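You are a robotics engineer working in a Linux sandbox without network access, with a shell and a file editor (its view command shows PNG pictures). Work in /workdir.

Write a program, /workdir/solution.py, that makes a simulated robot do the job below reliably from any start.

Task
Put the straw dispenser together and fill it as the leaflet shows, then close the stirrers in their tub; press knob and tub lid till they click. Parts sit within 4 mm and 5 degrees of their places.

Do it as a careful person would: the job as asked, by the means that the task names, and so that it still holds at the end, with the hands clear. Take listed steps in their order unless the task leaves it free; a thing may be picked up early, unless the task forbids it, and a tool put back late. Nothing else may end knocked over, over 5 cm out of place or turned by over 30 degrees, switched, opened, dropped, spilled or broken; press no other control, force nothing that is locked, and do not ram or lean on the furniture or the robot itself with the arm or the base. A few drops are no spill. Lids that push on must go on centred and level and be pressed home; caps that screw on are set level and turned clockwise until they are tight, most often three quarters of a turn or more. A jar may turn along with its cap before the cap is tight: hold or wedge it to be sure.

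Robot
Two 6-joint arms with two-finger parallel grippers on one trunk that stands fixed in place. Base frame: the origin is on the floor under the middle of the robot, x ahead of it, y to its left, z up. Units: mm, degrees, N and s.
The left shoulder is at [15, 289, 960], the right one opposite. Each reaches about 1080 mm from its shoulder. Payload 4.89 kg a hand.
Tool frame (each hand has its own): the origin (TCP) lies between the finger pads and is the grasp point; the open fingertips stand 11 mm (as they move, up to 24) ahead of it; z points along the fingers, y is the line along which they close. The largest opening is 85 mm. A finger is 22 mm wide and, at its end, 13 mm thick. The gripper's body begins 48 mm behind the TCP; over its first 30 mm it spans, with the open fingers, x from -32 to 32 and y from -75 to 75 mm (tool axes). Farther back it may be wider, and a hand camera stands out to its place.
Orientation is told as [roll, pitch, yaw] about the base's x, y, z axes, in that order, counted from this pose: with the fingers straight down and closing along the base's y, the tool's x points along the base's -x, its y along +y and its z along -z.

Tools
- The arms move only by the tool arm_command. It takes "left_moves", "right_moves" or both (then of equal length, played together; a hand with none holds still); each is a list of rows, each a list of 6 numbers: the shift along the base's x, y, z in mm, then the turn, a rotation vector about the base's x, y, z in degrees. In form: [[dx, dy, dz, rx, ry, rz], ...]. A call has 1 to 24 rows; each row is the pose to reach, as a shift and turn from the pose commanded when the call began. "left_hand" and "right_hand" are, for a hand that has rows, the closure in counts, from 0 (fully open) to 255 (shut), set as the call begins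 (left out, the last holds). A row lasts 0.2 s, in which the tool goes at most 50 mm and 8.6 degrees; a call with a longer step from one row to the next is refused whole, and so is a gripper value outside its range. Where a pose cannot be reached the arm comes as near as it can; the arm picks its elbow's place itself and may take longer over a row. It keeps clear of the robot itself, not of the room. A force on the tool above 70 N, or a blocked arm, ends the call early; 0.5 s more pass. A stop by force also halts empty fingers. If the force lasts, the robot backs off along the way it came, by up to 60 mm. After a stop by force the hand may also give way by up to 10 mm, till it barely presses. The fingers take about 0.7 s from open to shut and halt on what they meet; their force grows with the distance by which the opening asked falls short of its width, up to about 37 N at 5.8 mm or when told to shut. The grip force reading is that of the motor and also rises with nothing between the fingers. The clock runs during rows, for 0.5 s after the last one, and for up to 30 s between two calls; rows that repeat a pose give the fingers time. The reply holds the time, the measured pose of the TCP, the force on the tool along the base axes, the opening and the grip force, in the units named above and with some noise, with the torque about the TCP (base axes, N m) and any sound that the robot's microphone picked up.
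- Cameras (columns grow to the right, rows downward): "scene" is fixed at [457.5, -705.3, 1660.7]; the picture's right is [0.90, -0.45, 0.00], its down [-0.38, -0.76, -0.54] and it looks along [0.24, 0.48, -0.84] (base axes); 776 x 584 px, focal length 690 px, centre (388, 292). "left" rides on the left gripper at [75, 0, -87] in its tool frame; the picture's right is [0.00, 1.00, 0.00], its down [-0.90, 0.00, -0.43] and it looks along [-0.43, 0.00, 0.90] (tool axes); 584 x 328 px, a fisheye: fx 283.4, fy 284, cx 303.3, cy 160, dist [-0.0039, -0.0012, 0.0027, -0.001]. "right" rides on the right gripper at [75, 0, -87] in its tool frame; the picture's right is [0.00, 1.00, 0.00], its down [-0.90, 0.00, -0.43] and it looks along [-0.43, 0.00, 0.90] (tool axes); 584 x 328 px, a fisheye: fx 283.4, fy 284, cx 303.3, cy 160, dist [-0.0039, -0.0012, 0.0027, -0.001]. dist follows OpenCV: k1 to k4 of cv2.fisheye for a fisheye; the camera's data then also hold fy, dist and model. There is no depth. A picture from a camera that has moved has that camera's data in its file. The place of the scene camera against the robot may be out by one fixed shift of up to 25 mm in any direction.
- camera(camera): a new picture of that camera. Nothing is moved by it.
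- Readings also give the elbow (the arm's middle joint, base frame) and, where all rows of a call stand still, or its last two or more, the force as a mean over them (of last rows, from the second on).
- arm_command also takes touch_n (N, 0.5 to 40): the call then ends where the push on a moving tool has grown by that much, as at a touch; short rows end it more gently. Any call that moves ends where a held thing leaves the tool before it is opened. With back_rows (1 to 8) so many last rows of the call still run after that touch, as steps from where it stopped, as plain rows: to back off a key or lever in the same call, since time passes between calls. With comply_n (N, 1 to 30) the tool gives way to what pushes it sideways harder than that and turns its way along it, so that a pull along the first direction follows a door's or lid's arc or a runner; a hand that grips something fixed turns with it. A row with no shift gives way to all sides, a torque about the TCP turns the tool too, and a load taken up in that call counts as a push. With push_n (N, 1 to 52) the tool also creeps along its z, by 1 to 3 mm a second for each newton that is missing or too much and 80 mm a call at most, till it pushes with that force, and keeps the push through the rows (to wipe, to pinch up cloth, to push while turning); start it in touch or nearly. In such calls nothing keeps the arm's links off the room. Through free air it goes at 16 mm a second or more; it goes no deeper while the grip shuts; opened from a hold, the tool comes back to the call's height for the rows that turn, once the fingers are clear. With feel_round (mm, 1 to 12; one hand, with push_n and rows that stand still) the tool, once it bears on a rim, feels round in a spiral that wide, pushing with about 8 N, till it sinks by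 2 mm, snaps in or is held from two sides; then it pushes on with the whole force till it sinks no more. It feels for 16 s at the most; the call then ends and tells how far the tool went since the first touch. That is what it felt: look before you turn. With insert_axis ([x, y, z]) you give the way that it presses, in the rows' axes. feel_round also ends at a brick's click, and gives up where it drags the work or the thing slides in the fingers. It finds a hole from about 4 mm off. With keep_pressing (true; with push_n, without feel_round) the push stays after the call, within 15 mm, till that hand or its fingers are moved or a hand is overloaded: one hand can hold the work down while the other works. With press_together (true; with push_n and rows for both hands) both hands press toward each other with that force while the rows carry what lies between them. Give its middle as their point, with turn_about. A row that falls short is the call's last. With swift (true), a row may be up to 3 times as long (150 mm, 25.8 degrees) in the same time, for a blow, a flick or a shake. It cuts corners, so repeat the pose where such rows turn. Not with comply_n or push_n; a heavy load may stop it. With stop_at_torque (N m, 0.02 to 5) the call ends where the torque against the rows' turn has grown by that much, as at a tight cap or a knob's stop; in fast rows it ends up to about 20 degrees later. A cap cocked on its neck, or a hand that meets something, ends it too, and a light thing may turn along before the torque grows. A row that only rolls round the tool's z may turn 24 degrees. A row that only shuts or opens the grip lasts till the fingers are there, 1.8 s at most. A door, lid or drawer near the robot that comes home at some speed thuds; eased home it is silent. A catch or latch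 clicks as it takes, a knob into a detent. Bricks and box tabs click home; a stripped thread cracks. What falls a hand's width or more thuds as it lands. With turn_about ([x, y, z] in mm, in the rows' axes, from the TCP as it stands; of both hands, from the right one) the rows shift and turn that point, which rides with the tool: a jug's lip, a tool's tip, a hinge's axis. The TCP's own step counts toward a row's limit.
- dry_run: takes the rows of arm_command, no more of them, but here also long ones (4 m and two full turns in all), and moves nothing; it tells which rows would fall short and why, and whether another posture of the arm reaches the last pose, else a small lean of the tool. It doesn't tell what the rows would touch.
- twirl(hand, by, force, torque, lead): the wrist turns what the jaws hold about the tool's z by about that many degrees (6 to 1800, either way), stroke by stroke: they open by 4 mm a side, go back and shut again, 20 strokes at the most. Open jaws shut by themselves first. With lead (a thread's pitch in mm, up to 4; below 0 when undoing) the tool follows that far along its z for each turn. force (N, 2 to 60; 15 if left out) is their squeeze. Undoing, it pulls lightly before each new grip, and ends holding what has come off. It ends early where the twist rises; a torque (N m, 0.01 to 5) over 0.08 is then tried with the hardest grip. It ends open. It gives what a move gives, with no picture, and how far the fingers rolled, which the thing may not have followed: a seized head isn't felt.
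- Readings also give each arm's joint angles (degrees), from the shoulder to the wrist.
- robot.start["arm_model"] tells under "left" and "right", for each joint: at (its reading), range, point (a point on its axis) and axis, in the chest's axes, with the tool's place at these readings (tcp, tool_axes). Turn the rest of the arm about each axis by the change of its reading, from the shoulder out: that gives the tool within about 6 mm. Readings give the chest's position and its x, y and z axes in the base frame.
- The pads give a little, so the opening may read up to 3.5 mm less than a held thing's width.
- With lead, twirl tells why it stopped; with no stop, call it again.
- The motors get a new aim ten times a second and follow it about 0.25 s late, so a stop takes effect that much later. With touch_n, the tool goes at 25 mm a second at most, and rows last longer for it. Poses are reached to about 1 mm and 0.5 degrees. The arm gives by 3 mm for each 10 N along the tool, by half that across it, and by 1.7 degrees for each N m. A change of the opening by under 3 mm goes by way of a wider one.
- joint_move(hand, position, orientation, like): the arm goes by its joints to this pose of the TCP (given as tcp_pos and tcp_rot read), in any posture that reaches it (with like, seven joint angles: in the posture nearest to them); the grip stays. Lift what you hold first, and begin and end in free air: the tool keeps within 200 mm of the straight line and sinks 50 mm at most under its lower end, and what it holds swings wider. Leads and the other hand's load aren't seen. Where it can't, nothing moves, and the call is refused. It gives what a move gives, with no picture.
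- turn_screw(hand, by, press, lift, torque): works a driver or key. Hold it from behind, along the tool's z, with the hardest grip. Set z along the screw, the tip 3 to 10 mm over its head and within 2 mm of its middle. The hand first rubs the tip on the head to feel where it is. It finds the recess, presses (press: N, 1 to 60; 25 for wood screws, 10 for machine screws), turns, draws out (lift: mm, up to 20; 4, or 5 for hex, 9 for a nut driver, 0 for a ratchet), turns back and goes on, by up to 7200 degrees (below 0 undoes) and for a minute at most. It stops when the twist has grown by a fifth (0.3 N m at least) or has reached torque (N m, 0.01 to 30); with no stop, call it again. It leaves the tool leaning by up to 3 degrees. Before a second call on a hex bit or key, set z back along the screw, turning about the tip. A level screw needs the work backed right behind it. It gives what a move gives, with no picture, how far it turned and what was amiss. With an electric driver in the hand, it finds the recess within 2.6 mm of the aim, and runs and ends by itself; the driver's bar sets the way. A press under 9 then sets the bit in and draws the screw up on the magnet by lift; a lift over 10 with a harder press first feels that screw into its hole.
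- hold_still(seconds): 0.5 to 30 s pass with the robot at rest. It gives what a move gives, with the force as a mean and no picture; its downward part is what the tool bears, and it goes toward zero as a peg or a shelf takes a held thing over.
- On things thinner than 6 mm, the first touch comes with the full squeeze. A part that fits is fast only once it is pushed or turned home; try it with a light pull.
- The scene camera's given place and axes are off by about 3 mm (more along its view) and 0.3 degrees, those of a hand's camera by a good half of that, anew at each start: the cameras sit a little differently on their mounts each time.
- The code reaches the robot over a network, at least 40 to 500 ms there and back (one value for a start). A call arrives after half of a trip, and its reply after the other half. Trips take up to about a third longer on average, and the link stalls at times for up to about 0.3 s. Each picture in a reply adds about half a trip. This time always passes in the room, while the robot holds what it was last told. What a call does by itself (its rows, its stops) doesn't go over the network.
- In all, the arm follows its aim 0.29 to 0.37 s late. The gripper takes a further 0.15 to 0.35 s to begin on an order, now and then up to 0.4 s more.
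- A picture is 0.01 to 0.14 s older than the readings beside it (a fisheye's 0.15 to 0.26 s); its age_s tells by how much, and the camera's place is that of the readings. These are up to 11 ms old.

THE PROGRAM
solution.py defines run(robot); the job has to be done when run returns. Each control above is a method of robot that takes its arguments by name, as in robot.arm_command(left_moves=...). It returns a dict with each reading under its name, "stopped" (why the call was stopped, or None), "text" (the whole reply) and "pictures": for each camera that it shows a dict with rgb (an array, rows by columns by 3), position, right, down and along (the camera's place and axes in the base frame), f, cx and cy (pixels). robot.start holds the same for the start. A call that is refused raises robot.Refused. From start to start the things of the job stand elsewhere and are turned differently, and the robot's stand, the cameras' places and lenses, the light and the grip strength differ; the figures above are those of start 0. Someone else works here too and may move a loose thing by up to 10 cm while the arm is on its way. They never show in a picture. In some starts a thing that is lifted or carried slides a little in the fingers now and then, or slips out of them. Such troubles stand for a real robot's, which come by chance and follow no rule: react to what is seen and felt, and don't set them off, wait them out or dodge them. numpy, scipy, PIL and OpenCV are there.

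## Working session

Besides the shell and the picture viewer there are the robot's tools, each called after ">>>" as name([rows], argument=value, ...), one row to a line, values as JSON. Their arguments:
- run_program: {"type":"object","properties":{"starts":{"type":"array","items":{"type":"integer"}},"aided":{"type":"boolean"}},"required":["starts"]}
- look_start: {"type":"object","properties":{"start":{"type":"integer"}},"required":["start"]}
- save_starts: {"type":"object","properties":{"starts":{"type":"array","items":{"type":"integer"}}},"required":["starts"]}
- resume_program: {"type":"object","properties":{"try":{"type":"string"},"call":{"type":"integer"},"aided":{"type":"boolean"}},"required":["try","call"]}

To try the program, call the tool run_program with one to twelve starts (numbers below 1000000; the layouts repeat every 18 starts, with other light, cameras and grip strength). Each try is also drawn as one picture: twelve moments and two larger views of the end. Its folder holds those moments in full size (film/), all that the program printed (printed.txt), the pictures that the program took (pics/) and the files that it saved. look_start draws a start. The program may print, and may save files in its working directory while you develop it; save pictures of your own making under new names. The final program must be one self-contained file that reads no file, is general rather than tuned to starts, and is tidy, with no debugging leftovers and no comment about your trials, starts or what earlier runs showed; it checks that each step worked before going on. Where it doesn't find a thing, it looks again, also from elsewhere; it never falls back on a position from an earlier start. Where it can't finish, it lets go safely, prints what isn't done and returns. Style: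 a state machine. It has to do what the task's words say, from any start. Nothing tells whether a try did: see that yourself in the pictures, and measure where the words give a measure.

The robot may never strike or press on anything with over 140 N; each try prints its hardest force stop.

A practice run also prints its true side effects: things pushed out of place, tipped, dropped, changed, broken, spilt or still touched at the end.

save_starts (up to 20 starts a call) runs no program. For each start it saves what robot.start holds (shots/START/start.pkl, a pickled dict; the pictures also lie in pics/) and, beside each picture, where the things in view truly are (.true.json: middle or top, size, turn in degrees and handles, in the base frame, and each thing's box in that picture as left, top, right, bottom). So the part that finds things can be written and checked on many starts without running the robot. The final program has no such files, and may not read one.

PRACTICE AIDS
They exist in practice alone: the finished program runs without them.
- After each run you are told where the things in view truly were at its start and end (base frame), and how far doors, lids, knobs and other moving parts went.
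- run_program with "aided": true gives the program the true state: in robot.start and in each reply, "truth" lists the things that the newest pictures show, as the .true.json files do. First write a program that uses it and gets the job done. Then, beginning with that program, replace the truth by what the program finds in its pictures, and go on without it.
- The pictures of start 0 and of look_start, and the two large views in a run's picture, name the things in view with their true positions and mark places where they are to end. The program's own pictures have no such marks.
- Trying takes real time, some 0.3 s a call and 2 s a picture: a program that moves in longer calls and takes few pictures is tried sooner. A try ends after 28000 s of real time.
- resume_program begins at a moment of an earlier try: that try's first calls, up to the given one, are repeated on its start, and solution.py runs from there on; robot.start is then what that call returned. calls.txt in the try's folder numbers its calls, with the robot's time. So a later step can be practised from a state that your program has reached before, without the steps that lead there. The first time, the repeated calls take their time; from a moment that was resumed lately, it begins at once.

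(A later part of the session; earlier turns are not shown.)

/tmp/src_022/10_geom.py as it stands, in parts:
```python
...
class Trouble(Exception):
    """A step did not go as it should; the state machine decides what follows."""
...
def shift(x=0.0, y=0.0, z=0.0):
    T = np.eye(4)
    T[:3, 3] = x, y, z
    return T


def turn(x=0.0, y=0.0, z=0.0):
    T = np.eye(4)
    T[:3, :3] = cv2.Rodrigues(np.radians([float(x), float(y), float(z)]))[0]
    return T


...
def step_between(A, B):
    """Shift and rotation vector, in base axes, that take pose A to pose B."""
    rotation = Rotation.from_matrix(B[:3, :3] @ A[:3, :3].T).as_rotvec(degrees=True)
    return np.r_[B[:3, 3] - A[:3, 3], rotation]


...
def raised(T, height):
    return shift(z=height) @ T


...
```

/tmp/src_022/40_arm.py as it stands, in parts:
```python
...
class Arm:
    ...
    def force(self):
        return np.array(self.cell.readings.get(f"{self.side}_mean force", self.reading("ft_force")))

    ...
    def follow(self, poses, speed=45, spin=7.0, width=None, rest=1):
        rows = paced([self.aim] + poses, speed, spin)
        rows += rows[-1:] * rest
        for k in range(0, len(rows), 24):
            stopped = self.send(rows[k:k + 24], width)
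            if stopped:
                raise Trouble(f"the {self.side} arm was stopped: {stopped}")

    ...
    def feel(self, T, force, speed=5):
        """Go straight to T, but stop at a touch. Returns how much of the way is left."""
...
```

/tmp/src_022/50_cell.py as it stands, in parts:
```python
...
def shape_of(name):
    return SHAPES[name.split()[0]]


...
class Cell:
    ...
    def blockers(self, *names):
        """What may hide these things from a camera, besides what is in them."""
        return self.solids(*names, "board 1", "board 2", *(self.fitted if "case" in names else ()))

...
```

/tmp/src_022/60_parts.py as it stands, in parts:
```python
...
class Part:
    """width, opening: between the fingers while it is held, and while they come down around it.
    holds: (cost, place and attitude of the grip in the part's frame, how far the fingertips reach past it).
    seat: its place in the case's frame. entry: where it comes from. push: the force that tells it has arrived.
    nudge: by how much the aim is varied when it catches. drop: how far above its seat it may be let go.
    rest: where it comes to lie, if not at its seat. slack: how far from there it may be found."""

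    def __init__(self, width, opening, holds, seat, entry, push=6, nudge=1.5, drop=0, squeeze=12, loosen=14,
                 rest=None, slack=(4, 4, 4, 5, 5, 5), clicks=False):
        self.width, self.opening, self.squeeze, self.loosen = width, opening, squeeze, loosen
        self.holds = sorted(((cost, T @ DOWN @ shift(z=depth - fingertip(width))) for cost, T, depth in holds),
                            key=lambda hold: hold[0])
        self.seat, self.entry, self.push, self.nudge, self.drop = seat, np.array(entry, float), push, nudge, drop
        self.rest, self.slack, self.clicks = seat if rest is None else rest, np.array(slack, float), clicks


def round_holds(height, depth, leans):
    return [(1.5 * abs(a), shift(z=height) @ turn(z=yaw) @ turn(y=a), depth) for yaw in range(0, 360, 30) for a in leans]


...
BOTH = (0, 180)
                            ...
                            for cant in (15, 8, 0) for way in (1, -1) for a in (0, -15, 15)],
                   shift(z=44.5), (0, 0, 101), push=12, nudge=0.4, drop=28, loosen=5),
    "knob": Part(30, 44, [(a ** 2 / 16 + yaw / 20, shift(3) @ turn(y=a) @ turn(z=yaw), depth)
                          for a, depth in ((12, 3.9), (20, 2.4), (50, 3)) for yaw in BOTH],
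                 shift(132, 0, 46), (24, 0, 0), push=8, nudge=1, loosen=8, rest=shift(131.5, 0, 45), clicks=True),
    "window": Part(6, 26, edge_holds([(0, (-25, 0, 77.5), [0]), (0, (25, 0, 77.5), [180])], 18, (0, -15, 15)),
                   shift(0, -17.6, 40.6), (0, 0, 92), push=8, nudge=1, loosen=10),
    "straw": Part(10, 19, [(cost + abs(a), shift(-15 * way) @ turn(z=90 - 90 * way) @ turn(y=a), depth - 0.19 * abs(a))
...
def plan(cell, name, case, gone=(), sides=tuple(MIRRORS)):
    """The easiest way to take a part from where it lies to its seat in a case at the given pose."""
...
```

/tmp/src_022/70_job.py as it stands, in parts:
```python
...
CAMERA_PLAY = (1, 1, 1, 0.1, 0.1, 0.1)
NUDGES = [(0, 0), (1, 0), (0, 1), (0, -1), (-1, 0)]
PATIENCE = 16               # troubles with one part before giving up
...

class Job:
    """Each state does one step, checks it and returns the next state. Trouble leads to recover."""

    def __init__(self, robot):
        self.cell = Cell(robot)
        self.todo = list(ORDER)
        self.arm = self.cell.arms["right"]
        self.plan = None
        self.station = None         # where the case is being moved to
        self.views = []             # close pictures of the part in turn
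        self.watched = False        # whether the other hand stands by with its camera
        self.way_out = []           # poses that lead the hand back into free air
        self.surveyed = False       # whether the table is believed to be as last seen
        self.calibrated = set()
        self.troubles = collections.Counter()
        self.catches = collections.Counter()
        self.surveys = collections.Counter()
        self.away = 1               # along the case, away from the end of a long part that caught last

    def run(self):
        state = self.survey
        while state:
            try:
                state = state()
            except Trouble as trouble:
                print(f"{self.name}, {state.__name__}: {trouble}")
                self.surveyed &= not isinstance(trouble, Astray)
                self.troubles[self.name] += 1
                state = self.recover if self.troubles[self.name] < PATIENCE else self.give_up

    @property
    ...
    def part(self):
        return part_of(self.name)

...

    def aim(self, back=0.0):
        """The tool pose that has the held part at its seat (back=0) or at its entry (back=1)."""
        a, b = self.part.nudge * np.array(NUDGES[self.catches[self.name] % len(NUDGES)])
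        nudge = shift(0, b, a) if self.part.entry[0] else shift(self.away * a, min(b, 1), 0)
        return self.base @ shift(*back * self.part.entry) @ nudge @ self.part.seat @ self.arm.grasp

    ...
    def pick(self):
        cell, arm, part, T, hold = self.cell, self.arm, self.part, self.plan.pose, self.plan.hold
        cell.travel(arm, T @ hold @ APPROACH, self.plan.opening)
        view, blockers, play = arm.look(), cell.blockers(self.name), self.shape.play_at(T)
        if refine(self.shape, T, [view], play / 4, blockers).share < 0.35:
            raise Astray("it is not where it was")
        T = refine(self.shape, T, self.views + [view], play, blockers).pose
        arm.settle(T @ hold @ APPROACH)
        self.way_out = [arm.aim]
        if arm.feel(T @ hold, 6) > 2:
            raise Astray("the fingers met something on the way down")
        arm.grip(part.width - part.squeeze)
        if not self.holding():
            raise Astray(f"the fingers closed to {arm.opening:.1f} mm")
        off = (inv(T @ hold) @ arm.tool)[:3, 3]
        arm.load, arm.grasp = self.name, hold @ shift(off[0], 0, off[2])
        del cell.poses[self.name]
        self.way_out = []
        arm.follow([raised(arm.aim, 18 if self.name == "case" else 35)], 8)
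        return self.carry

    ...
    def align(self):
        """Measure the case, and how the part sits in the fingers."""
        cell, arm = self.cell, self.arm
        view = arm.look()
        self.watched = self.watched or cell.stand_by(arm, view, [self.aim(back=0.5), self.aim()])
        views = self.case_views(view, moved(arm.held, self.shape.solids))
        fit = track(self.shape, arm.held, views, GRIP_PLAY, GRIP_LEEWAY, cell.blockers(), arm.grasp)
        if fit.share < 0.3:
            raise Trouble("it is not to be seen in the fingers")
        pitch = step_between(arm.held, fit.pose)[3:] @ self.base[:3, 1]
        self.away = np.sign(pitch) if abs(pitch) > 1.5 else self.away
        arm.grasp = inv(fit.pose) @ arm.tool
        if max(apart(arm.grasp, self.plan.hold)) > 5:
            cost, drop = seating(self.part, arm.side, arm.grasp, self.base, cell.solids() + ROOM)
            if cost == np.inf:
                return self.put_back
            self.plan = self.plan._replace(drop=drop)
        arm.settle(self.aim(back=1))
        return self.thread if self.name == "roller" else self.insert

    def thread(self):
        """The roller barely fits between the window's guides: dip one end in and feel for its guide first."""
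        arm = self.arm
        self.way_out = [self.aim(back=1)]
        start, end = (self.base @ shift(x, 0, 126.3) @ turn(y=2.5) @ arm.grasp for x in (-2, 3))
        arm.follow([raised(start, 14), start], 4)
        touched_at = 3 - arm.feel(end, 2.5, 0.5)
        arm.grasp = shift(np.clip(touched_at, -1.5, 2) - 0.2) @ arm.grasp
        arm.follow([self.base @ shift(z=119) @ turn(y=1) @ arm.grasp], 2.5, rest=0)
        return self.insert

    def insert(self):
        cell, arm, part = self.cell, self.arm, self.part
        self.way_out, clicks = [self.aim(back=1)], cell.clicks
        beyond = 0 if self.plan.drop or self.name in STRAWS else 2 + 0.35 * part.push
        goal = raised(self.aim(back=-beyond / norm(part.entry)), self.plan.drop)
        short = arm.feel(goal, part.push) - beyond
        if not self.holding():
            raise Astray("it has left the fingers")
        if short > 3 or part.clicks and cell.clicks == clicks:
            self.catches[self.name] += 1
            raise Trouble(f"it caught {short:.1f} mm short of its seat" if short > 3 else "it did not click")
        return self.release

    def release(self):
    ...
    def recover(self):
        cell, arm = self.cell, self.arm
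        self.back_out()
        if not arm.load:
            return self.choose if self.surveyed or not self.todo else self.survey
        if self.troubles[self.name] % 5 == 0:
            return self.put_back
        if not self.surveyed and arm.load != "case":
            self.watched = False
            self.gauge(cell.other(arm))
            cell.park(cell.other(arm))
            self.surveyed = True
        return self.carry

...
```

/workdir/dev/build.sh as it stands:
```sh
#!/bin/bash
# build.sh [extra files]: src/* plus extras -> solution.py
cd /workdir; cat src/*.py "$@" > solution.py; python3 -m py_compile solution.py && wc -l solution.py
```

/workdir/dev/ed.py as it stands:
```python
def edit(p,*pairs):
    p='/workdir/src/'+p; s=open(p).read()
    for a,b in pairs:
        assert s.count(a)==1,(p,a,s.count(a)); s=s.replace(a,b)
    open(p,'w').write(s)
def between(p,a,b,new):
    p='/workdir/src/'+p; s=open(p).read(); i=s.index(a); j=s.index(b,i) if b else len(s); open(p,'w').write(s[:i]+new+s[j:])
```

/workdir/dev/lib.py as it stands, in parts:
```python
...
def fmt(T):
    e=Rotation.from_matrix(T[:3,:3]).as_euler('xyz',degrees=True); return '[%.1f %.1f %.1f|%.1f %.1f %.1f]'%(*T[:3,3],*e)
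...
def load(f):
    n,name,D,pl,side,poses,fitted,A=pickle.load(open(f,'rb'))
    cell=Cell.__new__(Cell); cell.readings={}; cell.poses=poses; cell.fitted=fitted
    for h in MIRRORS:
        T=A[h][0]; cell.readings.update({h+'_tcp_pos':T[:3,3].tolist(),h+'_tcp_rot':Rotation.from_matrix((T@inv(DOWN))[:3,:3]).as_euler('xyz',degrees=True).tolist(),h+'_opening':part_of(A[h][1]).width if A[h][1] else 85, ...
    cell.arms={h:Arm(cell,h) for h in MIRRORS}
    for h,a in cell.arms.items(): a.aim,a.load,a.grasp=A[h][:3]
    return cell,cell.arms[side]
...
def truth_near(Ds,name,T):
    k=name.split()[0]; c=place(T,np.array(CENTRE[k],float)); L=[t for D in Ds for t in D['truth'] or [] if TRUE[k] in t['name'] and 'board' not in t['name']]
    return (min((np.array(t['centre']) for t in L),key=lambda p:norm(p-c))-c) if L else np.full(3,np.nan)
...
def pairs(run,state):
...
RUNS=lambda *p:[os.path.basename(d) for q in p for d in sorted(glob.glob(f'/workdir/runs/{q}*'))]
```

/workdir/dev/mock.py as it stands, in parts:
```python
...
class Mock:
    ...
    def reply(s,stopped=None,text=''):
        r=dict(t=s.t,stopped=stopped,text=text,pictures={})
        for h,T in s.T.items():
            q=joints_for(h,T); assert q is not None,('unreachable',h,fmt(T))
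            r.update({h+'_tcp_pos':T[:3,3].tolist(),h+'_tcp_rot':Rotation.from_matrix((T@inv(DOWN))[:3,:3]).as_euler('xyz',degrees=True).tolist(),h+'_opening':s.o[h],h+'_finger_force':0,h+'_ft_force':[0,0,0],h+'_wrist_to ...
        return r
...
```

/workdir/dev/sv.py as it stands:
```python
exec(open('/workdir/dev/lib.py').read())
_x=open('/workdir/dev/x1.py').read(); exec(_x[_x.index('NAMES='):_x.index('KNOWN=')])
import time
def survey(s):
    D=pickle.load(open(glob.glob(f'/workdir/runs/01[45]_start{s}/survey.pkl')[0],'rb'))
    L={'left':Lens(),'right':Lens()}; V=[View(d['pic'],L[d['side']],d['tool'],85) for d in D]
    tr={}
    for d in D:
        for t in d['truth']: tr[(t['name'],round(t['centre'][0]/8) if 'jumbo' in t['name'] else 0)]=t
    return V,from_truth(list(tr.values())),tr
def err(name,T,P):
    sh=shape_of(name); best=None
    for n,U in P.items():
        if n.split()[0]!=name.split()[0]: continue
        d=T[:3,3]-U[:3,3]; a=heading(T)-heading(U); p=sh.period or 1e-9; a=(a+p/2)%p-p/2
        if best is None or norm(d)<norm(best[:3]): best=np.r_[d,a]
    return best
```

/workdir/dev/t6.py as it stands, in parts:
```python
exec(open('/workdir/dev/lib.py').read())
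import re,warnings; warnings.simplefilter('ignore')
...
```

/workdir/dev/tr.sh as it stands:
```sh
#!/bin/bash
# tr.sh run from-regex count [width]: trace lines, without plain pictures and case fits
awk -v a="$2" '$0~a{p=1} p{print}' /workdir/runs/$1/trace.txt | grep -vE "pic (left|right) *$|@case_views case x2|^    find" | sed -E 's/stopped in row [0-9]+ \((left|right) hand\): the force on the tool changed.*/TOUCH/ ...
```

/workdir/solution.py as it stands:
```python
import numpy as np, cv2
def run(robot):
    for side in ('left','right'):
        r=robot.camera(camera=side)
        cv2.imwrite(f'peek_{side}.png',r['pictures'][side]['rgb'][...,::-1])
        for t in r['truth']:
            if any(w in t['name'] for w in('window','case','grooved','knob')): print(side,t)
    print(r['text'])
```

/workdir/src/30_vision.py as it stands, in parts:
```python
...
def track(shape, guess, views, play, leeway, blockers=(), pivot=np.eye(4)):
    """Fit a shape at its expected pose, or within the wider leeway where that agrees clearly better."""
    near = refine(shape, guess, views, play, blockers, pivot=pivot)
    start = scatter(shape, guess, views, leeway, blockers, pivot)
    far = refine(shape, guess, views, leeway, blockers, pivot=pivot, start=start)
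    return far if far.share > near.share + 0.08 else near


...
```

```bash
cd /workdir && for d in runs/01[679]* runs/02[12]*; do awk -v d=${d#runs/} '/^== align/{n=$3} /^    slid/{s=$0; gsub(/[\[\]|]/," ",s); split(s,a," "); m=0; for(i=2;i<=7;i++){v=a[i]<0?-a[i]:a[i]; if(v>m)m=v}; if(m>2.5) print d,n,$2,$3,$4,$5,$6}' $d/trace.txt; done
```

```text
019_start31 window [-0.9 0.2 0.1|-0.0 2.8 0.0]
019_start31 lid [-1.1 -0.2 0.0|0.2 4.5 -0.0]
019_start31 lid [-2.5 -0.6 -0.4|0.1 10.5 -0.0]
021_start19 roller [0.7 0.0 -0.4|-0.0 3.0 -0.5]
021_start19 cover [0.8 0.6 -2.9|0.3 0.3 0.6]
021_start31 roller [-0.6 -1.3 12.8|0.2 10.3 1.4]
021_start40 roller [-2.4 -0.4 0.1|-0.1 10.5 -1.0]
021_start40 roller [-1.8 0.4 4.7|-0.1 10.1 -0.6]
021_start41 lid [0.0 -0.9 -1.6|-0.1 -5.0 0.0]
021_start42 trough [5.2 0.7 0.4|-0.2 0.6 -0.2]
021_start42 trough [-3.1 -0.6 -0.2|-0.5 -11.7 0.1]
021_start42 trough [1.1 -0.2 -0.7|0.0 4.4 0.0]
021_start42 trough [0.7 -0.1 1.2|-0.3 -9.2 -0.0]
021_start43 trough [0.8 -1.2 4.5|-0.2 -2.1 0.3]
022_start36 trough [-2.3 -0.1 5.3|-0.6 0.9 -0.3]
022_start38 cover [3.4 0.3 -4.6|0.6 0.9 0.2]
022_start39 roller [-3.0 0.9 -0.9|-0.0 4.1 0.7]
022_start39 window [-1.5 0.4 1.5|-0.0 2.9 -0.1]
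022_start52 trough [3.4 -1.1 6.2|-1.5 -1.0 0.4]awk: fatal: cannot open file `runs/017_start19/trace.txt' for reading: No such file or directory
```

```bash
cd /workdir && cat > /tmp/e.py <<'EOF'
import sys; sys.path.insert(0,'/workdir/dev')
from ed import *
edit('60_parts.py',
('''    rest: where it comes to lie, if not at its seat. slack: how far from there it may be found."""

    def __init__(self, width, opening, holds, seat, entry, push=6, nudge=1.5, drop=0, squeeze=12, loosen=14,
                 rest=None, slack=(4, 4, 4, 5, 5, 5), clicks=False):
        self.width, self.opening, self.squeeze, self.loosen = width, opening, squeeze, loosen
''','''    rest: where it comes to lie, if not at its seat. slack: how far from there it may be found."""

    def __init__(self, width, opening, holds, seat, entry, push=6, nudge=1.5, drop=0, squeeze=12, loosen=14,
                 rest=None, slack=(4, 4, 4, 5, 5, 5), clicks=False, dip=None):
        self.width, self.opening, self.squeeze, self.loosen, self.dip = width, opening, squeeze, loosen, dip
'''),
('''def round_holds(height''','''# How a long part that barely fits is threaded in: its height over its seat and its pitch while one end feels for the
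# side of the case, how far it feels, how far from that side it then keeps, and the force that tells of a catch.
Dip = collections.namedtuple("Dip", "height pitch reach play force")


def round_holds(height'''),
('''push=12, nudge=0.4, drop=28, loosen=5),''','''push=12, nudge=0.4, drop=28, loosen=5, dip=Dip(81.8, 2.5, 2, 0.2, 12)),'''),
('''    "knob": Part(30, 44, [(a ** 2 / 16 + yaw / 20, shift(3) @ turn(y=a) @ turn(z=yaw), depth)
                          for a, depth in ((12, 3.9), (20, 2.4), (50, 3)) for yaw in BOTH],
''','''    "knob": Part(30, 44, [(a ** 2 / 16 + yaw / 20 + 2 * abs(cant), shift(3) @ turn(x=cant) @ turn(y=a) @ turn(z=yaw), depth)
                          for a, depth in ((12, 3.9), (20, 2.4), (50, 3)) for yaw in BOTH for cant in (0, -12, 12, -22, 22)],
'''),
('''(0, 0, 92), push=8, nudge=1, loosen=10),''','''(0, 0, 92), push=8, nudge=0.8, loosen=10, dip=Dip(84.7, 3.5, 6, 0.6, 2.2)),'''))
edit('70_job.py',
('''class Job:''','''class Misheld(Trouble):
    """A part cannot be set in as it now sits in the fingers."""


class Job:'''),
('''                self.surveyed &= not isinstance(trouble, Astray)
                self.troubles[self.name] += 1
''','''                self.surveyed &= not isinstance(trouble, Astray)
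                self.troubles[self.name] += 1
                self.retake = isinstance(trouble, Misheld) or self.troubles[self.name] % 5 == 0
'''),
('''        self.calibrated = set()
''','''        self.retake = False         # whether the load is to be set down and taken anew
        self.calibrated = set()
'''),
('''        if self.troubles[self.name] % 5 == 0:
            return self.put_back''','''        if self.retake:
            return self.put_back'''),
('''    def aim(self, back=0.0):
        """The tool pose that has the held part at its seat (back=0) or at its entry (back=1)."""''',
'''    def aim(self, back=0.0, offset=np.eye(4)):
        """The tool pose that has the held part at its seat (back=0) or at its entry (back=1), or offset from there."""'''),
('''@ nudge @ self.part.seat @ self.arm.grasp''','''@ nudge @ self.part.seat @ offset @ self.arm.grasp'''),
('''        arm.follow([raised(arm.aim, 18 if self.name == "case" else 35)], 8)
''','''        arm.follow([raised(arm.aim, min(35, 18 if self.name == "case" else 35))], 8, rest=2)
        if self.name == "case" and arm.force[2] > -CASE_WEIGHT / 2:
            raise Misheld("it has not come off the table")
'''.replace('min(35, 18 if self.name == "case" else 35)','18 if self.name == "case" else 35')),
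('''NUDGES = ''','''CASE_WEIGHT = 13.0
NUDGES = '''),
('''        fit = track(self.shape, arm.held, views, GRIP_PLAY, GRIP_LEEWAY, cell.blockers(), arm.grasp)
        if fit.share < 0.3:
            raise Trouble("it is not to be seen in the fingers")
''','''        fits = []
        for swing in (0, -14, 14, -27, 27, -40, 40):
            grasp = arm.grasp @ turn(y=swing)
            fits.append(track(self.shape, arm.tool @ inv(grasp), views, GRIP_PLAY, GRIP_LEEWAY, cell.blockers(), grasp))
            if fits[0].share > 0.5:
                break
        fit = max(fits, key=lambda fit: fit.share + 0.1 * (fit is fits[0]))
        if fit.share < 0.3:
            raise Trouble("it is not to be seen in the fingers")
'''),
('''            if cost == np.inf:
                return self.put_back
''','''            if cost == np.inf:
                raise Misheld("it has slid too far in the fingers")
'''),
('''        return self.thread if self.name == "roller" else self.insert
''','''        return self.thread if self.part.dip else self.insert
'''),
('''        if short > 3 or part.clicks and cell.clicks == clicks:
            self.catches[self.name] += 1
            raise Trouble(f"it caught {short:.1f} mm short of its seat" if short > 3 else "it did not click")
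        return self.release
''','''        if short > 3 and self.name != "case":
            raise Caught(f"it caught {short:.1f} mm short of its seat")
        if part.clicks and cell.clicks == clicks:
            raise Caught("it did not click")
        return self.release
'''))
edit('70_job.py',
('''class Misheld(Trouble):''','''class Caught(Trouble):
    """A part did not go home; the next attempt aims a little differently."""


class Misheld(Trouble):'''),
('''                self.troubles[self.name] += 1
''','''                self.troubles[self.name] += 1
                self.catches[self.name] += isinstance(trouble, Caught)
'''))
between('70_job.py','    def thread(self):','    def insert(self):','''    def thread(self):
        """Dip one end of a long part in and feel for the side there; only then bring the other end in."""
        arm, dip = self.arm, self.part.dip
        self.way_out = [self.aim(back=1)]
        start, end = (self.aim(offset=shift(x, 0, dip.height) @ turn(y=dip.pitch)) for x in (-dip.reach, dip.reach + 1))
        arm.follow([raised(start, 14), start], 4)
        arm.feel(end, 2.5, 0.5)
        touched_at = np.clip((inv(self.base) @ arm.held)[0, 3], 0.5 - dip.reach, dip.reach)
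        arm.grasp = shift(touched_at - dip.play) @ arm.grasp
        arm.follow([self.aim(offset=shift(z=dip.height) @ turn(y=dip.pitch))], 2)
        if arm.feel(self.aim(offset=shift(z=dip.height - 14)), dip.force, 1.5) > 1.5:
            raise Caught("it caught on the way in")
        return self.insert

''')
EOF
python3 /tmp/e.py && cat > dev/q.py <<'EOF'
exec(open('/workdir/dev/lib.py').read())
import time
for run in RUNS('022_start39'):
    for n,cell,V,D,E in pairs(run,'align'):
        name=D['name']
        if name!='window': continue
        sh=shape_of(name); G=D['tool']@inv(D['grasp']); bl=cell.blockers(); o=[]
        for sw in (0,-14,14,-27,27,-40,40):
            g=D['grasp']@turn(y=sw); f=track(sh,D['tool']@inv(g),V,GRIP_PLAY,GRIP_LEEWAY,bl,g); o.append((f.share,f))
        f=max(o,key=lambda a:a[0])[1]; e=truth_near([D,E],name,f.pose)@cell.poses['case'][:3,:3]
        print(run[-2:],n,np.round([a[0] for a in o],2),e.round(1),f'p{step_between(G,f.pose)[3:]@cell.poses["case"][:3,1]:.0f}')
cell,arm=load(sorted(glob.glob('/workdir/runs/022_start52/state_*.pkl'),key=lambda f:int(f.split('_')[-1][:-4]))[-1])
print(fmt(cell.poses['knob']),fmt(cell.poses['straw 1']))
K=cell.poses['knob']
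for dx in (0,2,4,6,8):
    cell.poses['knob']=shift(dx)@K; p=plan(cell,'knob',cell.poses['case']); print(dx,round(p.cost) if p.side else None,p.side,p.side and fmt(p.hold@DOWN),p.opening)
EOF
OMP_NUM_THREADS=1 python3 dev/q.py
```

```text
39 196 [0.85 0.85 0.85 0.29 0.24 0.31 0.19] [-0.5  0.   1. ] p0
39 204 [0.23 0.28 0.34 0.22 0.66 0.16 0.6 ] [-1.3 -0.   0.2] p-33
39 206 [0.21 0.27 0.4  0.32 0.65 0.18 0.64] [-1.3  0.2  0.1] p-33
39 208 [0.24 0.26 0.39 0.28 0.67 0.21 0.64] [-1.3  0.4  0.1] p-33
39 210 [0.21 0.28 0.33 0.31 0.65 0.27 0.64] [-1.3  0.2  0.1] p-33
39 260 [0.84 0.71 0.71 0.44 0.22 0.25 0.22] [-0.8 -0.8  0.5] p3
39 267 [0.18 0.2  0.52 0.2  0.53 0.18 0.53] [ 2.7 -3.4  0.3] p-33
39 269 [0.17 0.17 0.44 0.22 0.54 0.17 0.55] [ 2.6 -3.   0.5] p-33
39 271 [0.17 0.16 0.45 0.22 0.54 0.17 0.53] [ 2.5 -2.8 -0.1] p-33
39 323 [0.94 0.7  0.92 0.15 0.17 0.21 0.29] [-0.9 -0.2  0.8] p1
39 331 [0.13 0.13 0.75 0.16 0.75 0.21 0.75] [-2.8 -0.8  1.1] p-34
39 333 [0.14 0.11 0.74 0.2  0.81 0.23 0.81] [-5.8 -4.4  3.3] p-34
39 335 [0.11 0.11 0.74 0.13 0.81 0.22 0.81] [-5.8 -4.3  3.3] p-34
[659.6 -260.5 763.8|0.0 1.0 -97.5] [690.2 -344.8 768.3|-0.0 -0.8 90.3]
0 141 right [7.1 -7.3 18.0|22.4 11.1 4.6] 38
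2 183 right [7.1 -7.3 18.0|22.4 11.1 4.6] 34.5
4 None None None None
6 None None None None
8 None None None None
```

```bash
cd /workdir && sed -i "s/h+'_ft_force':\[0,0,0\]/h+'_ft_force':[0,0,-13.5*(s.held.get(h,[0])[0]=='case')]/" dev/mock.py && export OMP_NUM_THREADS=1 && (python3 dev/mock.py 2 catch:window & python3 dev/mock.py 4 slip:knob; wait) 2>&1 | tail -12 | cut -c1-170; dev/build.sh dev/trace.py
```

```text
knob, carry: the right arm was stopped: the held thing left the tool
The dispenser is put together and filled, and the stirrer tub is closed.
start 4 cpu 32 == finish end n344 t608 cpu33 unwatched 0
window, insert: it caught 18.8 mm short of its seat
The dispenser is put together and filled, and the stirrer tub is closed.
start 2 cpu 38 == finish end n329 t583 cpu38 unwatched 0
1703 solution.py
```

>>> run_program(starts=[39,38,52,45,46,47,48,49], aided=true)

```text
start 39: the program ran to its end; ended at 867 s after 356 calls; force stops 0; side effects: none; picture: runs/025_start39/film.png
truly, at the start (base frame, mm): dispenser case middle [770.0, -112.0, 802.0], turned 158.0 degrees; jumbo straw middle [784.0, -395.0, 767.0], turned -180.0 degrees; jumbo straw middle [753.0, -395.0, 767.0], turned -180.0 degrees; jumbo straw middle [722.0, -395.0, 767.0], turned -180.0 degrees; jumbo straw middle [691.0, -395.0, 767.0], turned -180.0 degrees; straw trough middle [897.0, -395.0, 756.0], turned -90.0 degrees; grooved roller middle [826.0, -395.0, 766.0], turned 0.0 degrees; dispenser window middle [796.0, 242.0, 790.0], turned -88.0 degrees; dispenser cover middle [982.0, 258.0, 769.0], turned -21.0 degrees; slim stirrer tub middle [713.0, 328.0, 807.0], turned -54.0 degrees; stirrer bundle middle [686.0, 239.0, 805.0], turned -88.0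 degrees; roller knob middle [644.0, -395.0, 765.0], turned 0.0 degrees; slim tub lid middle [629.0, 309.0, 754.0], turned -163.0 degrees; straw parts board middle [775.0, -395.0, 753.0], turned -90.0 degrees; tub parts board middle [781.0, 242.0, 755.0], turned -88.0 degrees
truly, at the end (base frame, mm): dispenser case middle [688.0, -76.0, 802.0], turned -80.0 degrees; jumbo straw middle [685.0, -117.0, 802.0], turned -170.0 degrees; jumbo straw middle [699.0, -119.0, 795.0], turned 10.0 degrees; jumbo straw middle [717.0, -114.0, 805.0], turned -170.0 degrees; jumbo straw middle [709.0, -116.0, 800.0], turned 10.0 degrees; straw trough middle [666.0, -123.0, 756.0], turned -80.0 degrees; grooved roller middle [697.0, -125.0, 784.0], turned -170.0 degrees; dispenser window middle [679.0, -122.0, 822.0], turned -80.0 degrees; dispenser cover middle [712.0, -117.0, 877.0], turned -80.0 degrees; slim stirrer tub middle [680.0, 56.0, 807.0], turned -76.0 degrees; stirrer bundle middle [678.0, 53.0, 809.0], turned -118.0 degrees; roller knob middle [719.0, -249.0, 785.0], turned 10.0 degrees; slim tub lid middle [680.0, 56.0, 865.0], turned 176.0 degrees; straw parts board middle [775.0, -395.0, 753.0], turned -90.0 degrees
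The dispenser is put together and filled, and the stirrer tub is closed.

start 38: the program ran to its end; ended at 744 s after 359 calls; force stops 0; side effects: none; picture: runs/025_start38/film.png
truly, at the start (base frame, mm): dispenser case middle [808.0, -69.0, 802.0], turned 150.0 degrees; jumbo straw middle [841.0, -391.0, 767.0], turned 180.0 degrees; jumbo straw middle [810.0, -391.0, 767.0], turned 180.0 degrees; jumbo straw middle [779.0, -390.0, 767.0], turned 180.0 degrees; jumbo straw middle [748.0, -390.0, 767.0], turned 180.0 degrees; straw trough middle [1033.0, -376.0, 754.0], turned -171.0 degrees; grooved roller middle [884.0, -391.0, 766.0], turned 0.0 degrees; dispenser window middle [844.0, 262.0, 790.0], turned -87.0 degrees; dispenser cover middle [934.0, 266.0, 771.0], turned -87.0 degrees; slim stirrer tub middle [787.0, 241.0, 807.0], turned 0.0 degrees; stirrer bundle middle [734.0, 257.0, 805.0], turned -87.0 degrees; roller knob middle [702.0, -390.0, 765.0], turned 0.0 degrees; slim tub lid middle [661.0, 219.0, 752.0], turned -164.0 degrees
truly, at the end (base frame, mm): dispenser case middle [712.0, -65.0, 802.0], turned -90.0 degrees; jumbo straw middle [702.0, -109.0, 802.0], turned 179.0 degrees; jumbo straw middle [725.0, -108.0, 800.0], turned 0.0 degrees; jumbo straw middle [718.0, -107.0, 793.0], turned 0.0 degrees; straw trough middle [682.0, -108.0, 756.0], turned -90.0 degrees; grooved roller middle [712.0, -113.0, 785.0], turned 180.0 degrees; dispenser window middle [695.0, -108.0, 822.0], turned -91.0 degrees; dispenser cover middle [727.0, -107.0, 877.0], turned -90.0 degrees; slim stirrer tub middle [726.0, 65.0, 807.0], turned 1.0 degrees; roller knob middle [712.0, -240.0, 785.0], turned 0.0 degrees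; slim tub lid middle [726.0, 65.0, 865.0], turned 166.0 degrees
window, thread: it caught on the way in
window, thread: it caught on the way in
The dispenser is put together and filled, and the stirrer tub is closed.

start 52: the program ran to its end; ended at 1006 s after 440 calls; force stops 0; side effects: none; picture: runs/025_start52/film.png
truly, at the start (base frame, mm): dispenser case middle [768.0, -48.0, 802.0], turned -178.0 degrees; jumbo straw middle [784.0, -345.0, 767.0], turned -180.0 degrees; jumbo straw middle [753.0, -345.0, 767.0], turned -180.0 degrees; jumbo straw middle [722.0, -345.0, 767.0], turned -180.0 degrees; jumbo straw middle [691.0, -345.0, 767.0], turned -180.0 degrees; straw trough middle [967.0, -301.0, 755.0], turned -15.0 degrees; grooved roller middle [826.0, -345.0, 766.0], turned 0.0 degrees; dispenser window middle [774.0, 287.0, 790.0], turned -90.0 degrees; dispenser cover middle [935.0, 335.0, 770.0], turned 48.0 degrees; slim stirrer tub middle [658.0, 414.0, 807.0], turned -80.0 degrees; stirrer bundle middle [664.0, 286.0, 805.0], turned -90.0 degrees; roller knob middle [644.0, -345.0, 765.0], turned 0.0 degrees; slim tub lid middle [707.0, 198.0, 754.0], turned 130.0 degrees; straw parts board middle [775.0, -345.0, 753.0], turned -90.0 degrees; tub parts board middle [759.0, 287.0, 755.0], turned -90.0 degrees
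truly, at the end (base frame, mm): dispenser case middle [646.0, -30.0, 802.0], turned -90.0 degrees; jumbo straw middle [635.0, -74.0, 801.0], turned -1.0 degrees; jumbo straw middle [649.0, -74.0, 795.0], turned 0.0 degrees; jumbo straw middle [667.0, -74.0, 805.0], turned 180.0 degrees; jumbo straw middle [659.0, -74.0, 800.0], turned 0.0 degrees; straw trough middle [615.0, -75.0, 756.0], turned -90.0 degrees; grooved roller middle [646.0, -79.0, 784.0], turned 180.0 degrees; dispenser window middle [629.0, -74.0, 822.0], turned -90.0 degrees; dispenser cover middle [913.0, -64.0, 764.0], turned 89.0 degrees; slim stirrer tub middle [645.0, 401.0, 807.0], turned -79.0 degrees; stirrer bundle middle [655.0, 272.0, 805.0], turned -84.0 degrees; roller knob middle [646.0, -206.0, 785.0], turned 0.0 degrees; slim tub lid middle [701.0, 186.0, 754.0], turned 132.0 degrees
roller, thread: it caught on the way in
cover, carry: the left arm was stopped: stopped in row 11 (left hand): the held thing left the tool; the commanded pose is now the measured one
cover, carry: the left arm was stopped: stopped in row 19 (left hand): the held thing left the tool; the commanded pose is now the measured one
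cover, survey: the bundle is not to be seen
cover, locate: the cover is not where it was
cover, pick: it is not where it was
cover, survey: the left arm was stopped: stopped in row 2 (left hand): the held thing left the tool; the commanded pose is now the measured one
cover, locate: the cover is not where it was
Not done: cover, tub, bundle, lid

start 45: the program ran to its end; ended at 1213 s after 569 calls; force stops 0; side effects: none; picture: runs/025_start45/film.png
truly, at the start (base frame, mm): dispenser case middle [758.0, 26.0, 802.0], turned -89.0 degrees; jumbo straw middle [784.0, -295.0, 767.0], turned -180.0 degrees; jumbo straw middle [753.0, -295.0, 767.0], turned -180.0 degrees; jumbo straw middle [722.0, -295.0, 767.0], turned -180.0 degrees; jumbo straw middle [691.0, -295.0, 767.0], turned -180.0 degrees; straw trough middle [979.0, -284.0, 754.0], turned 39.0 degrees; grooved roller middle [826.0, -295.0, 766.0], turned 0.0 degrees; dispenser window middle [790.0, 346.0, 790.0], turned -90.0 degrees; dispenser cover middle [952.0, 406.0, 770.0], turned -173.0 degrees; slim stirrer tub middle [707.0, 275.0, 807.0], turned 31.0 degrees; stirrer bundle middle [680.0, 346.0, 805.0], turned -90.0 degrees; roller knob middle [644.0, -295.0, 765.0], turned 0.0 degrees; slim tub lid middle [617.0, 330.0, 754.0], turned -110.0 degrees; tub parts board middle [775.0, 346.0, 755.0], turned -90.0 degrees; straw parts board middle [775.0, -295.0, 753.0], turned -90.0 degrees
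truly, at the end (base frame, mm): dispenser case middle [758.0, 26.0, 802.0], turned -89.0 degrees; jumbo straw middle [749.0, -17.0, 801.0], turned -179.0 degrees; jumbo straw middle [781.0, -21.0, 805.0], turned -179.0 degrees; jumbo straw middle [773.0, -19.0, 800.0], turned 1.0 degrees; straw trough middle [729.0, -15.0, 756.0], turned 91.0 degrees; grooved roller middle [760.0, -23.0, 784.0], turned 1.0 degrees; dispenser window middle [742.0, -19.0, 822.0], turned -89.0 degrees; dispenser cover middle [775.0, -16.0, 877.0], turned 91.0 degrees; slim stirrer tub middle [769.0, 156.0, 807.0], turned 31.0 degrees; stirrer bundle middle [770.0, 157.0, 809.0], turned -115.0 degrees; roller knob middle [762.0, -149.0, 785.0], turned 1.0 degrees; slim tub lid middle [617.0, 330.0, 754.0], turned -110.0 degrees
window, pick: it is not where it was
lid, pick: it is not where it was
lid, pick: the fingers met something on the way down
lid, pick: the fingers met something on the way down
lid, pick: the fingers met something on the way down
lid, pick: the fingers met something on the way down
lid, pick: the fingers met something on the way down
lid, pick: it is not where it was
Not done: lid

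start 46: the program ran to its end; ended at 794 s after 296 calls; force stops 0; side effects: station tub on the floor; picture: runs/025_start46/film.png
truly, at the start (base frame, mm): dispenser case middle [738.0, -17.0, 802.0], turned -90.0 degrees; jumbo straw middle [791.0, -338.0, 767.0], turned -179.0 degrees; jumbo straw middle [760.0, -339.0, 767.0], turned -179.0 degrees; jumbo straw middle [729.0, -340.0, 767.0], turned -179.0 degrees; jumbo straw middle [698.0, -340.0, 767.0], turned -179.0 degrees; straw trough middle [988.0, -365.0, 754.0], turned 137.0 degrees; grooved roller middle [833.0, -337.0, 766.0], turned 1.0 degrees; dispenser window middle [792.0, 308.0, 790.0], turned -90.0 degrees; dispenser cover middle [947.0, 335.0, 769.0], turned 82.0 degrees; slim stirrer tub middle [726.0, 417.0, 807.0], turned -59.0 degrees; stirrer bundle middle [682.0, 308.0, 805.0], turned -90.0 degrees; roller knob middle [651.0, -341.0, 765.0], turned 1.0 degrees; slim tub lid middle [602.0, 383.0, 751.0], turned -93.0 degrees; straw parts board middle [782.0, -338.0, 753.0], turned -89.0 degrees; tub parts board middle [777.0, 308.0, 755.0], turned -90.0 degrees
truly, at the end (base frame, mm): dispenser case middle [738.0, -17.0, 802.0], turned -90.0 degrees; jumbo straw middle [791.0, -338.0, 767.0], turned -179.0 degrees; jumbo straw middle [760.0, -339.0, 767.0], turned -179.0 degrees; jumbo straw middle [729.0, -340.0, 767.0], turned -179.0 degrees; jumbo straw middle [698.0, -340.0, 767.0], turned -179.0 degrees; straw trough middle [708.0, -60.0, 756.0], turned 90.0 degrees; grooved roller middle [739.0, -66.0, 784.0], turned 180.0 degrees; dispenser window middle [753.0, 314.0, 760.0], turned -90.0 degrees; dispenser cover middle [947.0, 335.0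, 769.0], turned 82.0 degrees; slim stirrer tub middle [134.0, 548.0, 23.0], turned -62.0 degrees; stirrer bundle middle [682.0, 308.0, 805.0], turned -90.0 degrees; roller knob middle [739.0, -192.0, 785.0], turned 0.0 degrees; slim tub lid middle [602.0, 383.0, 751.0], turned -93.0 degrees
window, carry: the left arm was stopped: stopped in row 9 (left hand): the held thing left the tool; the commanded pose is now the measured one
window, locate: the window is not where it was
window, survey: the window is not to be seen
window, survey: the window is not to be seen
window, survey: the window is not to be seen
window, survey: the window is not to be seen
window, survey: the window is not to be seen
Not done: window, straw 1, straw 2, straw 3, straw 4, cover, tub, bundle, lid

start 47: the program ran to its end; ended at 691 s after 323 calls; force stops 0; side effects: none; picture: runs/025_start47/film.png
truly, at the start (base frame, mm): dispenser case middle [617.0, -97.0, 802.0], turned 34.0 degrees; jumbo straw middle [617.0, -402.0, 767.0], turned -178.0 degrees; jumbo straw middle [586.0, -403.0, 767.0], turned -178.0 degrees; jumbo straw middle [555.0, -405.0, 767.0], turned -178.0 degrees; jumbo straw middle [524.0, -406.0, 767.0], turned -178.0 degrees; straw trough middle [817.0, -437.0, 754.0], turned 30.0 degrees; grooved roller middle [660.0, -401.0, 766.0], turned 2.0 degrees; dispenser window middle [621.0, 254.0, 790.0], turned -87.0 degrees; dispenser cover middle [711.0, 259.0, 771.0], turned -87.0 degrees; slim stirrer tub middle [483.0, 360.0, 807.0], turned -122.0 degrees; stirrer bundle middle [511.0, 249.0, 805.0], turned -87.0 degrees; roller knob middle [477.0, -407.0, 765.0], turned 2.0 degrees; slim tub lid middle [516.0, 161.0, 754.0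], turned -87.0 degrees; tub parts board middle [606.0, 253.0, 755.0], turned -87.0 degrees; straw parts board middle [608.0, -403.0, 753.0], turned -88.0 degrees
truly, at the end (base frame, mm): dispenser case middle [617.0, -97.0, 802.0], turned 34.0 degrees; jumbo straw middle [657.0, -81.0, 802.0], turned 124.0 degrees; jumbo straw middle [651.0, -69.0, 795.0], turned 124.0 degrees; straw trough middle [670.0, -97.0, 756.0], turned 34.0 degrees; grooved roller middle [656.0, -69.0, 784.0], turned -56.0 degrees; dispenser window middle [662.0, -85.0, 822.0], turned -146.0 degrees; dispenser cover middle [645.0, -60.0, 877.0], turned -146.0 degrees; slim stirrer tub middle [502.0, -160.0, 807.0], turned -175.0 degrees; stirrer bundle middle [501.0, -160.0, 809.0], turned -111.0 degrees; roller knob middle [761.0, 3.0, 785.0], turned 124.0 degrees; slim tub lid middle [502.0, -160.0, 865.0], turned -112.0 degrees; straw parts board middle [609.0, -403.0, 753.0], turned -88.0 degrees; scrap tray middle [685.0, 510.0, 755.0], turned -90.0 degrees; fresh cartridge middle [690.0, 718.0, 825.0], turned -90.0 degrees; tub parts board middle [606.0, 254.0, 755.0], turned -87.0 degrees; filter hood middle [690.0, 755.0, 839.0], turned -90.0 degrees
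lid, align: the right arm was stopped: fell short
lid, align: the right arm was stopped: fell short
The dispenser is put together and filled, and the stirrer tub is closed.

start 48: the program ran to its end; ended at 774 s after 345 calls; force stops 0; side effects: none; picture: runs/025_start48/film.png
truly, at the start (base frame, mm): dispenser case middle [762.0, -21.0, 802.0], turned -98.0 degrees; jumbo straw middle [723.0, -355.0, 767.0], turned 179.0 degrees; jumbo straw middle [692.0, -355.0, 767.0], turned 179.0 degrees; jumbo straw middle [661.0, -354.0, 767.0], turned 179.0 degrees; jumbo straw middle [630.0, -354.0, 767.0], turned 179.0 degrees; straw trough middle [913.0, -310.0, 754.0], turned 175.0 degrees; grooved roller middle [766.0, -355.0, 766.0], turned -1.0 degrees; dispenser window middle [740.0, 305.0, 790.0], turned -90.0 degrees; dispenser cover middle [830.0, 305.0, 771.0], turned -90.0 degrees; slim stirrer tub middle [692.0, 408.0, 807.0], turned 77.0 degrees; stirrer bundle middle [630.0, 305.0, 805.0], turned -90.0 degrees; roller knob middle [584.0, -354.0, 765.0], turned 0.0 degrees; slim tub lid middle [604.0, 238.0, 754.0], turned -13.0 degrees; tub parts board middle [725.0, 305.0, 755.0], turned -90.0 degrees; straw parts board middle [715.0, -355.0, 753.0], turned -91.0 degrees; scrap tray middle [785.0, 560.0, 755.0], turned -90.0 degrees
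truly, at the end (base frame, mm): dispenser case middle [709.0, -32.0, 802.0], turned -104.0 degrees; jumbo straw middle [689.0, -71.0, 802.0], turned 165.0 degrees; jumbo straw middle [697.0, -73.0, 795.0], turned -14.0 degrees; jumbo straw middle [719.0, -80.0, 805.0], turned 166.0 degrees; jumbo straw middle [712.0, -76.0, 800.0], turned -14.0 degrees; straw trough middle [670.0, -64.0, 756.0], turned 76.0 degrees; grooved roller middle [698.0, -79.0, 784.0], turned -14.0 degrees; dispenser window middle [682.0, -71.0, 822.0], turned -104.0 degrees; dispenser cover middle [712.0, -76.0, 877.0], turned -104.0 degrees; slim stirrer tub middle [754.0, 91.0, 807.0], turned 63.0 degrees; roller knob middle [667.0, -202.0, 785.0], turned -14.0 degrees; slim tub lid middle [754.0, 91.0, 865.0], turned -19.0 degrees; straw parts board middle [715.0, -355.0, 753.0], turned -91.0 degrees; tub parts board middle [725.0, 305.0, 755.0], turned -90.0 degrees; scrap tray middle [785.0, 560.0, 755.0], turned -90.0 degrees
trough, align: the case is not where it was
trough, recover: the case has moved
window, thread: it caught on the way in
The dispenser is put together and filled, and the stirrer tub is closed.

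start 49: the program ran to its end; ended at 1085 s after 460 calls; force stops 0; side effects: none; picture: runs/025_start49/film.png
truly, at the start (base frame, mm): dispenser case middle [594.0, -75.0, 802.0], turned -54.0 degrees; jumbo straw middle [634.0, -395.0, 767.0], turned -180.0 degrees; jumbo straw middle [603.0, -395.0, 767.0], turned -180.0 degrees; jumbo straw middle [572.0, -395.0, 767.0], turned -180.0 degrees; jumbo straw middle [541.0, -395.0, 767.0], turned -180.0 degrees; straw trough middle [747.0, -395.0, 756.0], turned -90.0 degrees; grooved roller middle [676.0, -395.0, 766.0], turned 0.0 degrees; dispenser window middle [640.0, 255.0, 790.0], turned -90.0 degrees; dispenser cover middle [734.0, 239.0, 771.0], turned 81.0 degrees; slim stirrer tub middle [551.0, 358.0, 807.0], turned 158.0 degrees; stirrer bundle middle [530.0, 255.0, 805.0], turned -90.0 degrees; roller knob middle [494.0, -395.0, 765.0], turned 0.0 degrees; slim tub lid middle [530.0, 167.0, 754.0], turned -90.0 degrees; tub parts board middle [625.0, 255.0, 755.0], turned -90.0 degrees; straw parts board middle [625.0, -395.0, 753.0], turned -90.0 degrees; dispenser leaflet middle [919.0, -24.0, 873.0], turned -91.0 degrees
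truly, at the end (base frame, mm): dispenser case middle [594.0, -75.0, 802.0], turned -54.0 degrees; jumbo straw middle [611.0, -116.0, 801.0], turned 35.0 degrees; jumbo straw middle [619.0, -112.0, 795.0], turned 37.0 degrees; jumbo straw middle [637.0, -97.0, 805.0], turned -144.0 degrees; jumbo straw middle [630.0, -101.0, 800.0], turned 36.0 degrees; straw trough middle [595.0, -127.0, 756.0], turned -54.0 degrees; grooved roller middle [623.0, -114.0, 784.0], turned 37.0 degrees; dispenser window middle [606.0, -121.0, 822.0], turned -54.0 degrees; dispenser cover middle [734.0, 239.0, 771.0], turned 81.0 degrees; slim stirrer tub middle [551.0, 358.0, 807.0], turned 158.0 degrees; stirrer bundle middle [530.0, 255.0, 805.0], turned -90.0 degrees; roller knob middle [698.0, -215.0, 785.0], turned 37.0 degrees; slim tub lid middle [530.0, 167.0, 754.0], turned -90.0 degrees; straw parts board middle [626.0, -395.0, 753.0], turned -90.0 degrees; scrap tray middle [685.0, 510.0, 755.0], turned -90.0 degrees; fresh cartridge middle [690.0, 718.0, 825.0], turned -90.0 degrees
window, thread: it caught on the way in
straw 3, check: it is not to be seen at its place
straw 4, locate: the straw 4 has moved
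straw 4, locate: the straw 4 has moved
straw 4, locate: the straw 4 has moved
straw 4, choose: no hand can take it to its seat
straw 4, choose: no hand can take it to its seat
straw 4, locate: the straw 4 has moved
straw 4, choose: no hand can take it to its seat
Not done: straw 4, cover, tub, bundle, lid
```

```bash
cd /workdir && dev/tr.sh 025_start46 '== pick window' 16 190 | tail -10; dev/tr.sh 025_start52 '== pick cover' 140 170 | grep -vE "^ *(pick|locate|plan|find)" | awk 'NR>5' | head -60
```

```text
 118 t297 l3 [-393.9 50.3 135.5|0.5 0 -0.1] F[-0.4 -0.4 -0.2] M[ 3 -4 -2] o26.4 g0.1
 119 t300 l12T [-394.0 50.1 90.5|0.5 0 -0.1] F[0.2 0.5 0.1] M[-2 4 -1] o26.4 g0.0
 120 t302 l3 [-394.0 50.1 90.5|0.4 0 -0.1] F[0.3 0.1 0.7] M[-5 -1 3] o5.5 g37.9
 121 t304 l7 [-368.7 50.5 42.3|0.5 0 -0.1] F[ 0.2 0.1 -0.5] M[-2 -1 -1] o5.5 g38.0
== carry window n121 t304
 122 t307 l18 [-249.5 50.5 141.8|0.3 0.2 -0.2] F[ 1.4 -0.5 0.2] M[5 8 0] o0.0 g32.6 heard: thud stopped in row 9 (left hand): the held thing left the tool; the commanded pose is now the 
!! TROUBLE the left arm was stopped: stopped in row 9 (left hand): the held thing left the tool; the commanded pose is now the measured one
== recover window n122 t307
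 123 t311 l14 [-540.9 -261.6 320.7|0 0.1 -0.2] F[ 0.1 -0.4 0.6] M[-2 -2 2] o0.0 g32.2 heard: thud, thud
 125 pic right T-lying [ -5.8 -39.5 13.4] yaw 0 tilt 103 MOVED slim stirrer tub [-592. 131. -784.]
 266 t583 l12T [-412.2 286.7 61.7|-2.2 0.5 47.7] F[ 0.7 -0.7 -0.2] M[-2 -2 -1] o50.3 g0.1
 267 t585 l3 [-412.0 286.6 61.8|-2.2 0.5 47.7] F[0.4 0.1 0.2] M[ 1 0 -3] o24.2 g33.5
 268 t587 l7 [-410.4 284.1 41.3|-0.5 -2.2 -42.3] F[-0.2 -1. -1.5] M[-3 -5 -3] o24.2 g33.5
== carry cover n268 t587
 269 t590 l22 [-268.8 241.2 150.8|-1.2 -1.5 -29.3] F[-1.1 1.1 -1. ] M[ -9 -20 -3] o12.5 g0.1 heard: thud stopped in row 11 (left hand): the held thing left the tool; the 
!! TROUBLE the left arm was stopped: stopped in row 11 (left hand): the held thing left the tool; the commanded pose is now the measured one
== recover cover n269 t590
 272 pic right T-lying [ 9.4 8. 24.1] yaw 181 tilt 4
== arrange cover n297 t634
== locate cover n297 t634
 299 pic left T-lying [ 2. 0.7 24.1] yaw -0 tilt 4
== pick cover n301 t659
 302 t662 l7 [-397.6 286.9 106.0|-2.2 0.4 50.1] F[-0.3 -0.2 0.2] M[1 1 1] o50.6 g0.0
 303 pic left T-lying [ 1.3 -0.1 25.1] yaw -1 tilt 4
 304 t663 l3 [-398.9 287.1 106.8|-2.2 0.4 49.6] F[-0.3 0.3 1. ] M[-1 0 -2] o50.6 g0.1
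 305 t667 l12T [-397.8 285.1 61.8|-2.2 0.4 49.6] F[-0.4 -0.1 -0.5] M[0 0 2] o50.6 g0.1
 306 t669 l3 [-397.9 285.2 62.1|-2.2 0.4 49.6] F[-1.3 1.2 0.1] M[ 5 -1 3] o24.0 g34.1
 307 t671 l7 [-396.9 284.7 40.2|-0.4 -2.2 -40.4] F[-0.6 0.7 -1.1] M[-1 3 -1] o24.0 g33.7
== carry cover n307 t671
 308 t675 l21 [-18.6 41.3 150.2|0.0 0.1 -2.7] F[-0.2 -0.3 -0.3] M[-4 3 3] o12.5 g0.0 stopped in row 19 (left hand): the held thing left the tool; the commanded pose is no
!! TROUBLE the left arm was stopped: stopped in row 19 (left hand): the held thing left the tool; the commanded pose is now the measured one
== recover cover n308 t675
!! TROUBLE the bundle is not to be seen
== recover cover n336 t719
== arrange cover n364 t793
== locate cover n364 t793
 367 pic right T-lying [ 5. 12.2 21.2] yaw -2 tilt 137
!! TROUBLE the cover is not where it was
== recover cover n369 t830
 371 pic right T-lying [ 5. 12.2 21.2] yaw -2 tilt 137
== arrange cover n398 t876
== locate cover n398 t876
== pick cover n403 t916
 404 t920 l6 [-342.8 11.9 104.7|-1.3 9.0 90.3] F[-7.4 2.6 3. ] M[ -8 -8 -10] o55.0 g8.9
 405 pic left MOVED slim stirrer tub [-13. -13. 0.] MOVED stirrer bundle [-13. -19. 1.] MOVED slim tub lid [ -6. -12. 0.] MOVED tub parts board [ -9. -11. 0.]
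!! TROUBLE it is not where it was
== recover cover n405 t920
 406 t921 l13 [-343.8 12.4 105.9|-1.2 9.1 90.2] F[-3.5 3. 3.2] M[-4 -4 -6] o56.1 g2.3 stopped in row 2 (left hand): the held thing left the tool; the commanded pose is no
!! TROUBLE the left arm was stopped: stopped in row 2 (left hand): the held thing left the tool; the commanded pose is now the measured one
== recover cover n406 t921
 409 pic right MOVED stirrer bundle [ 4. 5. -1.]
== arrange cover n434 t965
== locate cover n434 t965
 437 pic right T-lying [ 1.9 10.4 19.3] yaw -2 tilt 137
!! TROUBLE the cover is not where it was
== recover cover n439 t1000
 440 t1006 r20 [408.1 -162.9 319.7|0.1 0.0 91.2] F[-0.4 0.7 0.3] M[-1 0 0] o85.4 g0.1
```

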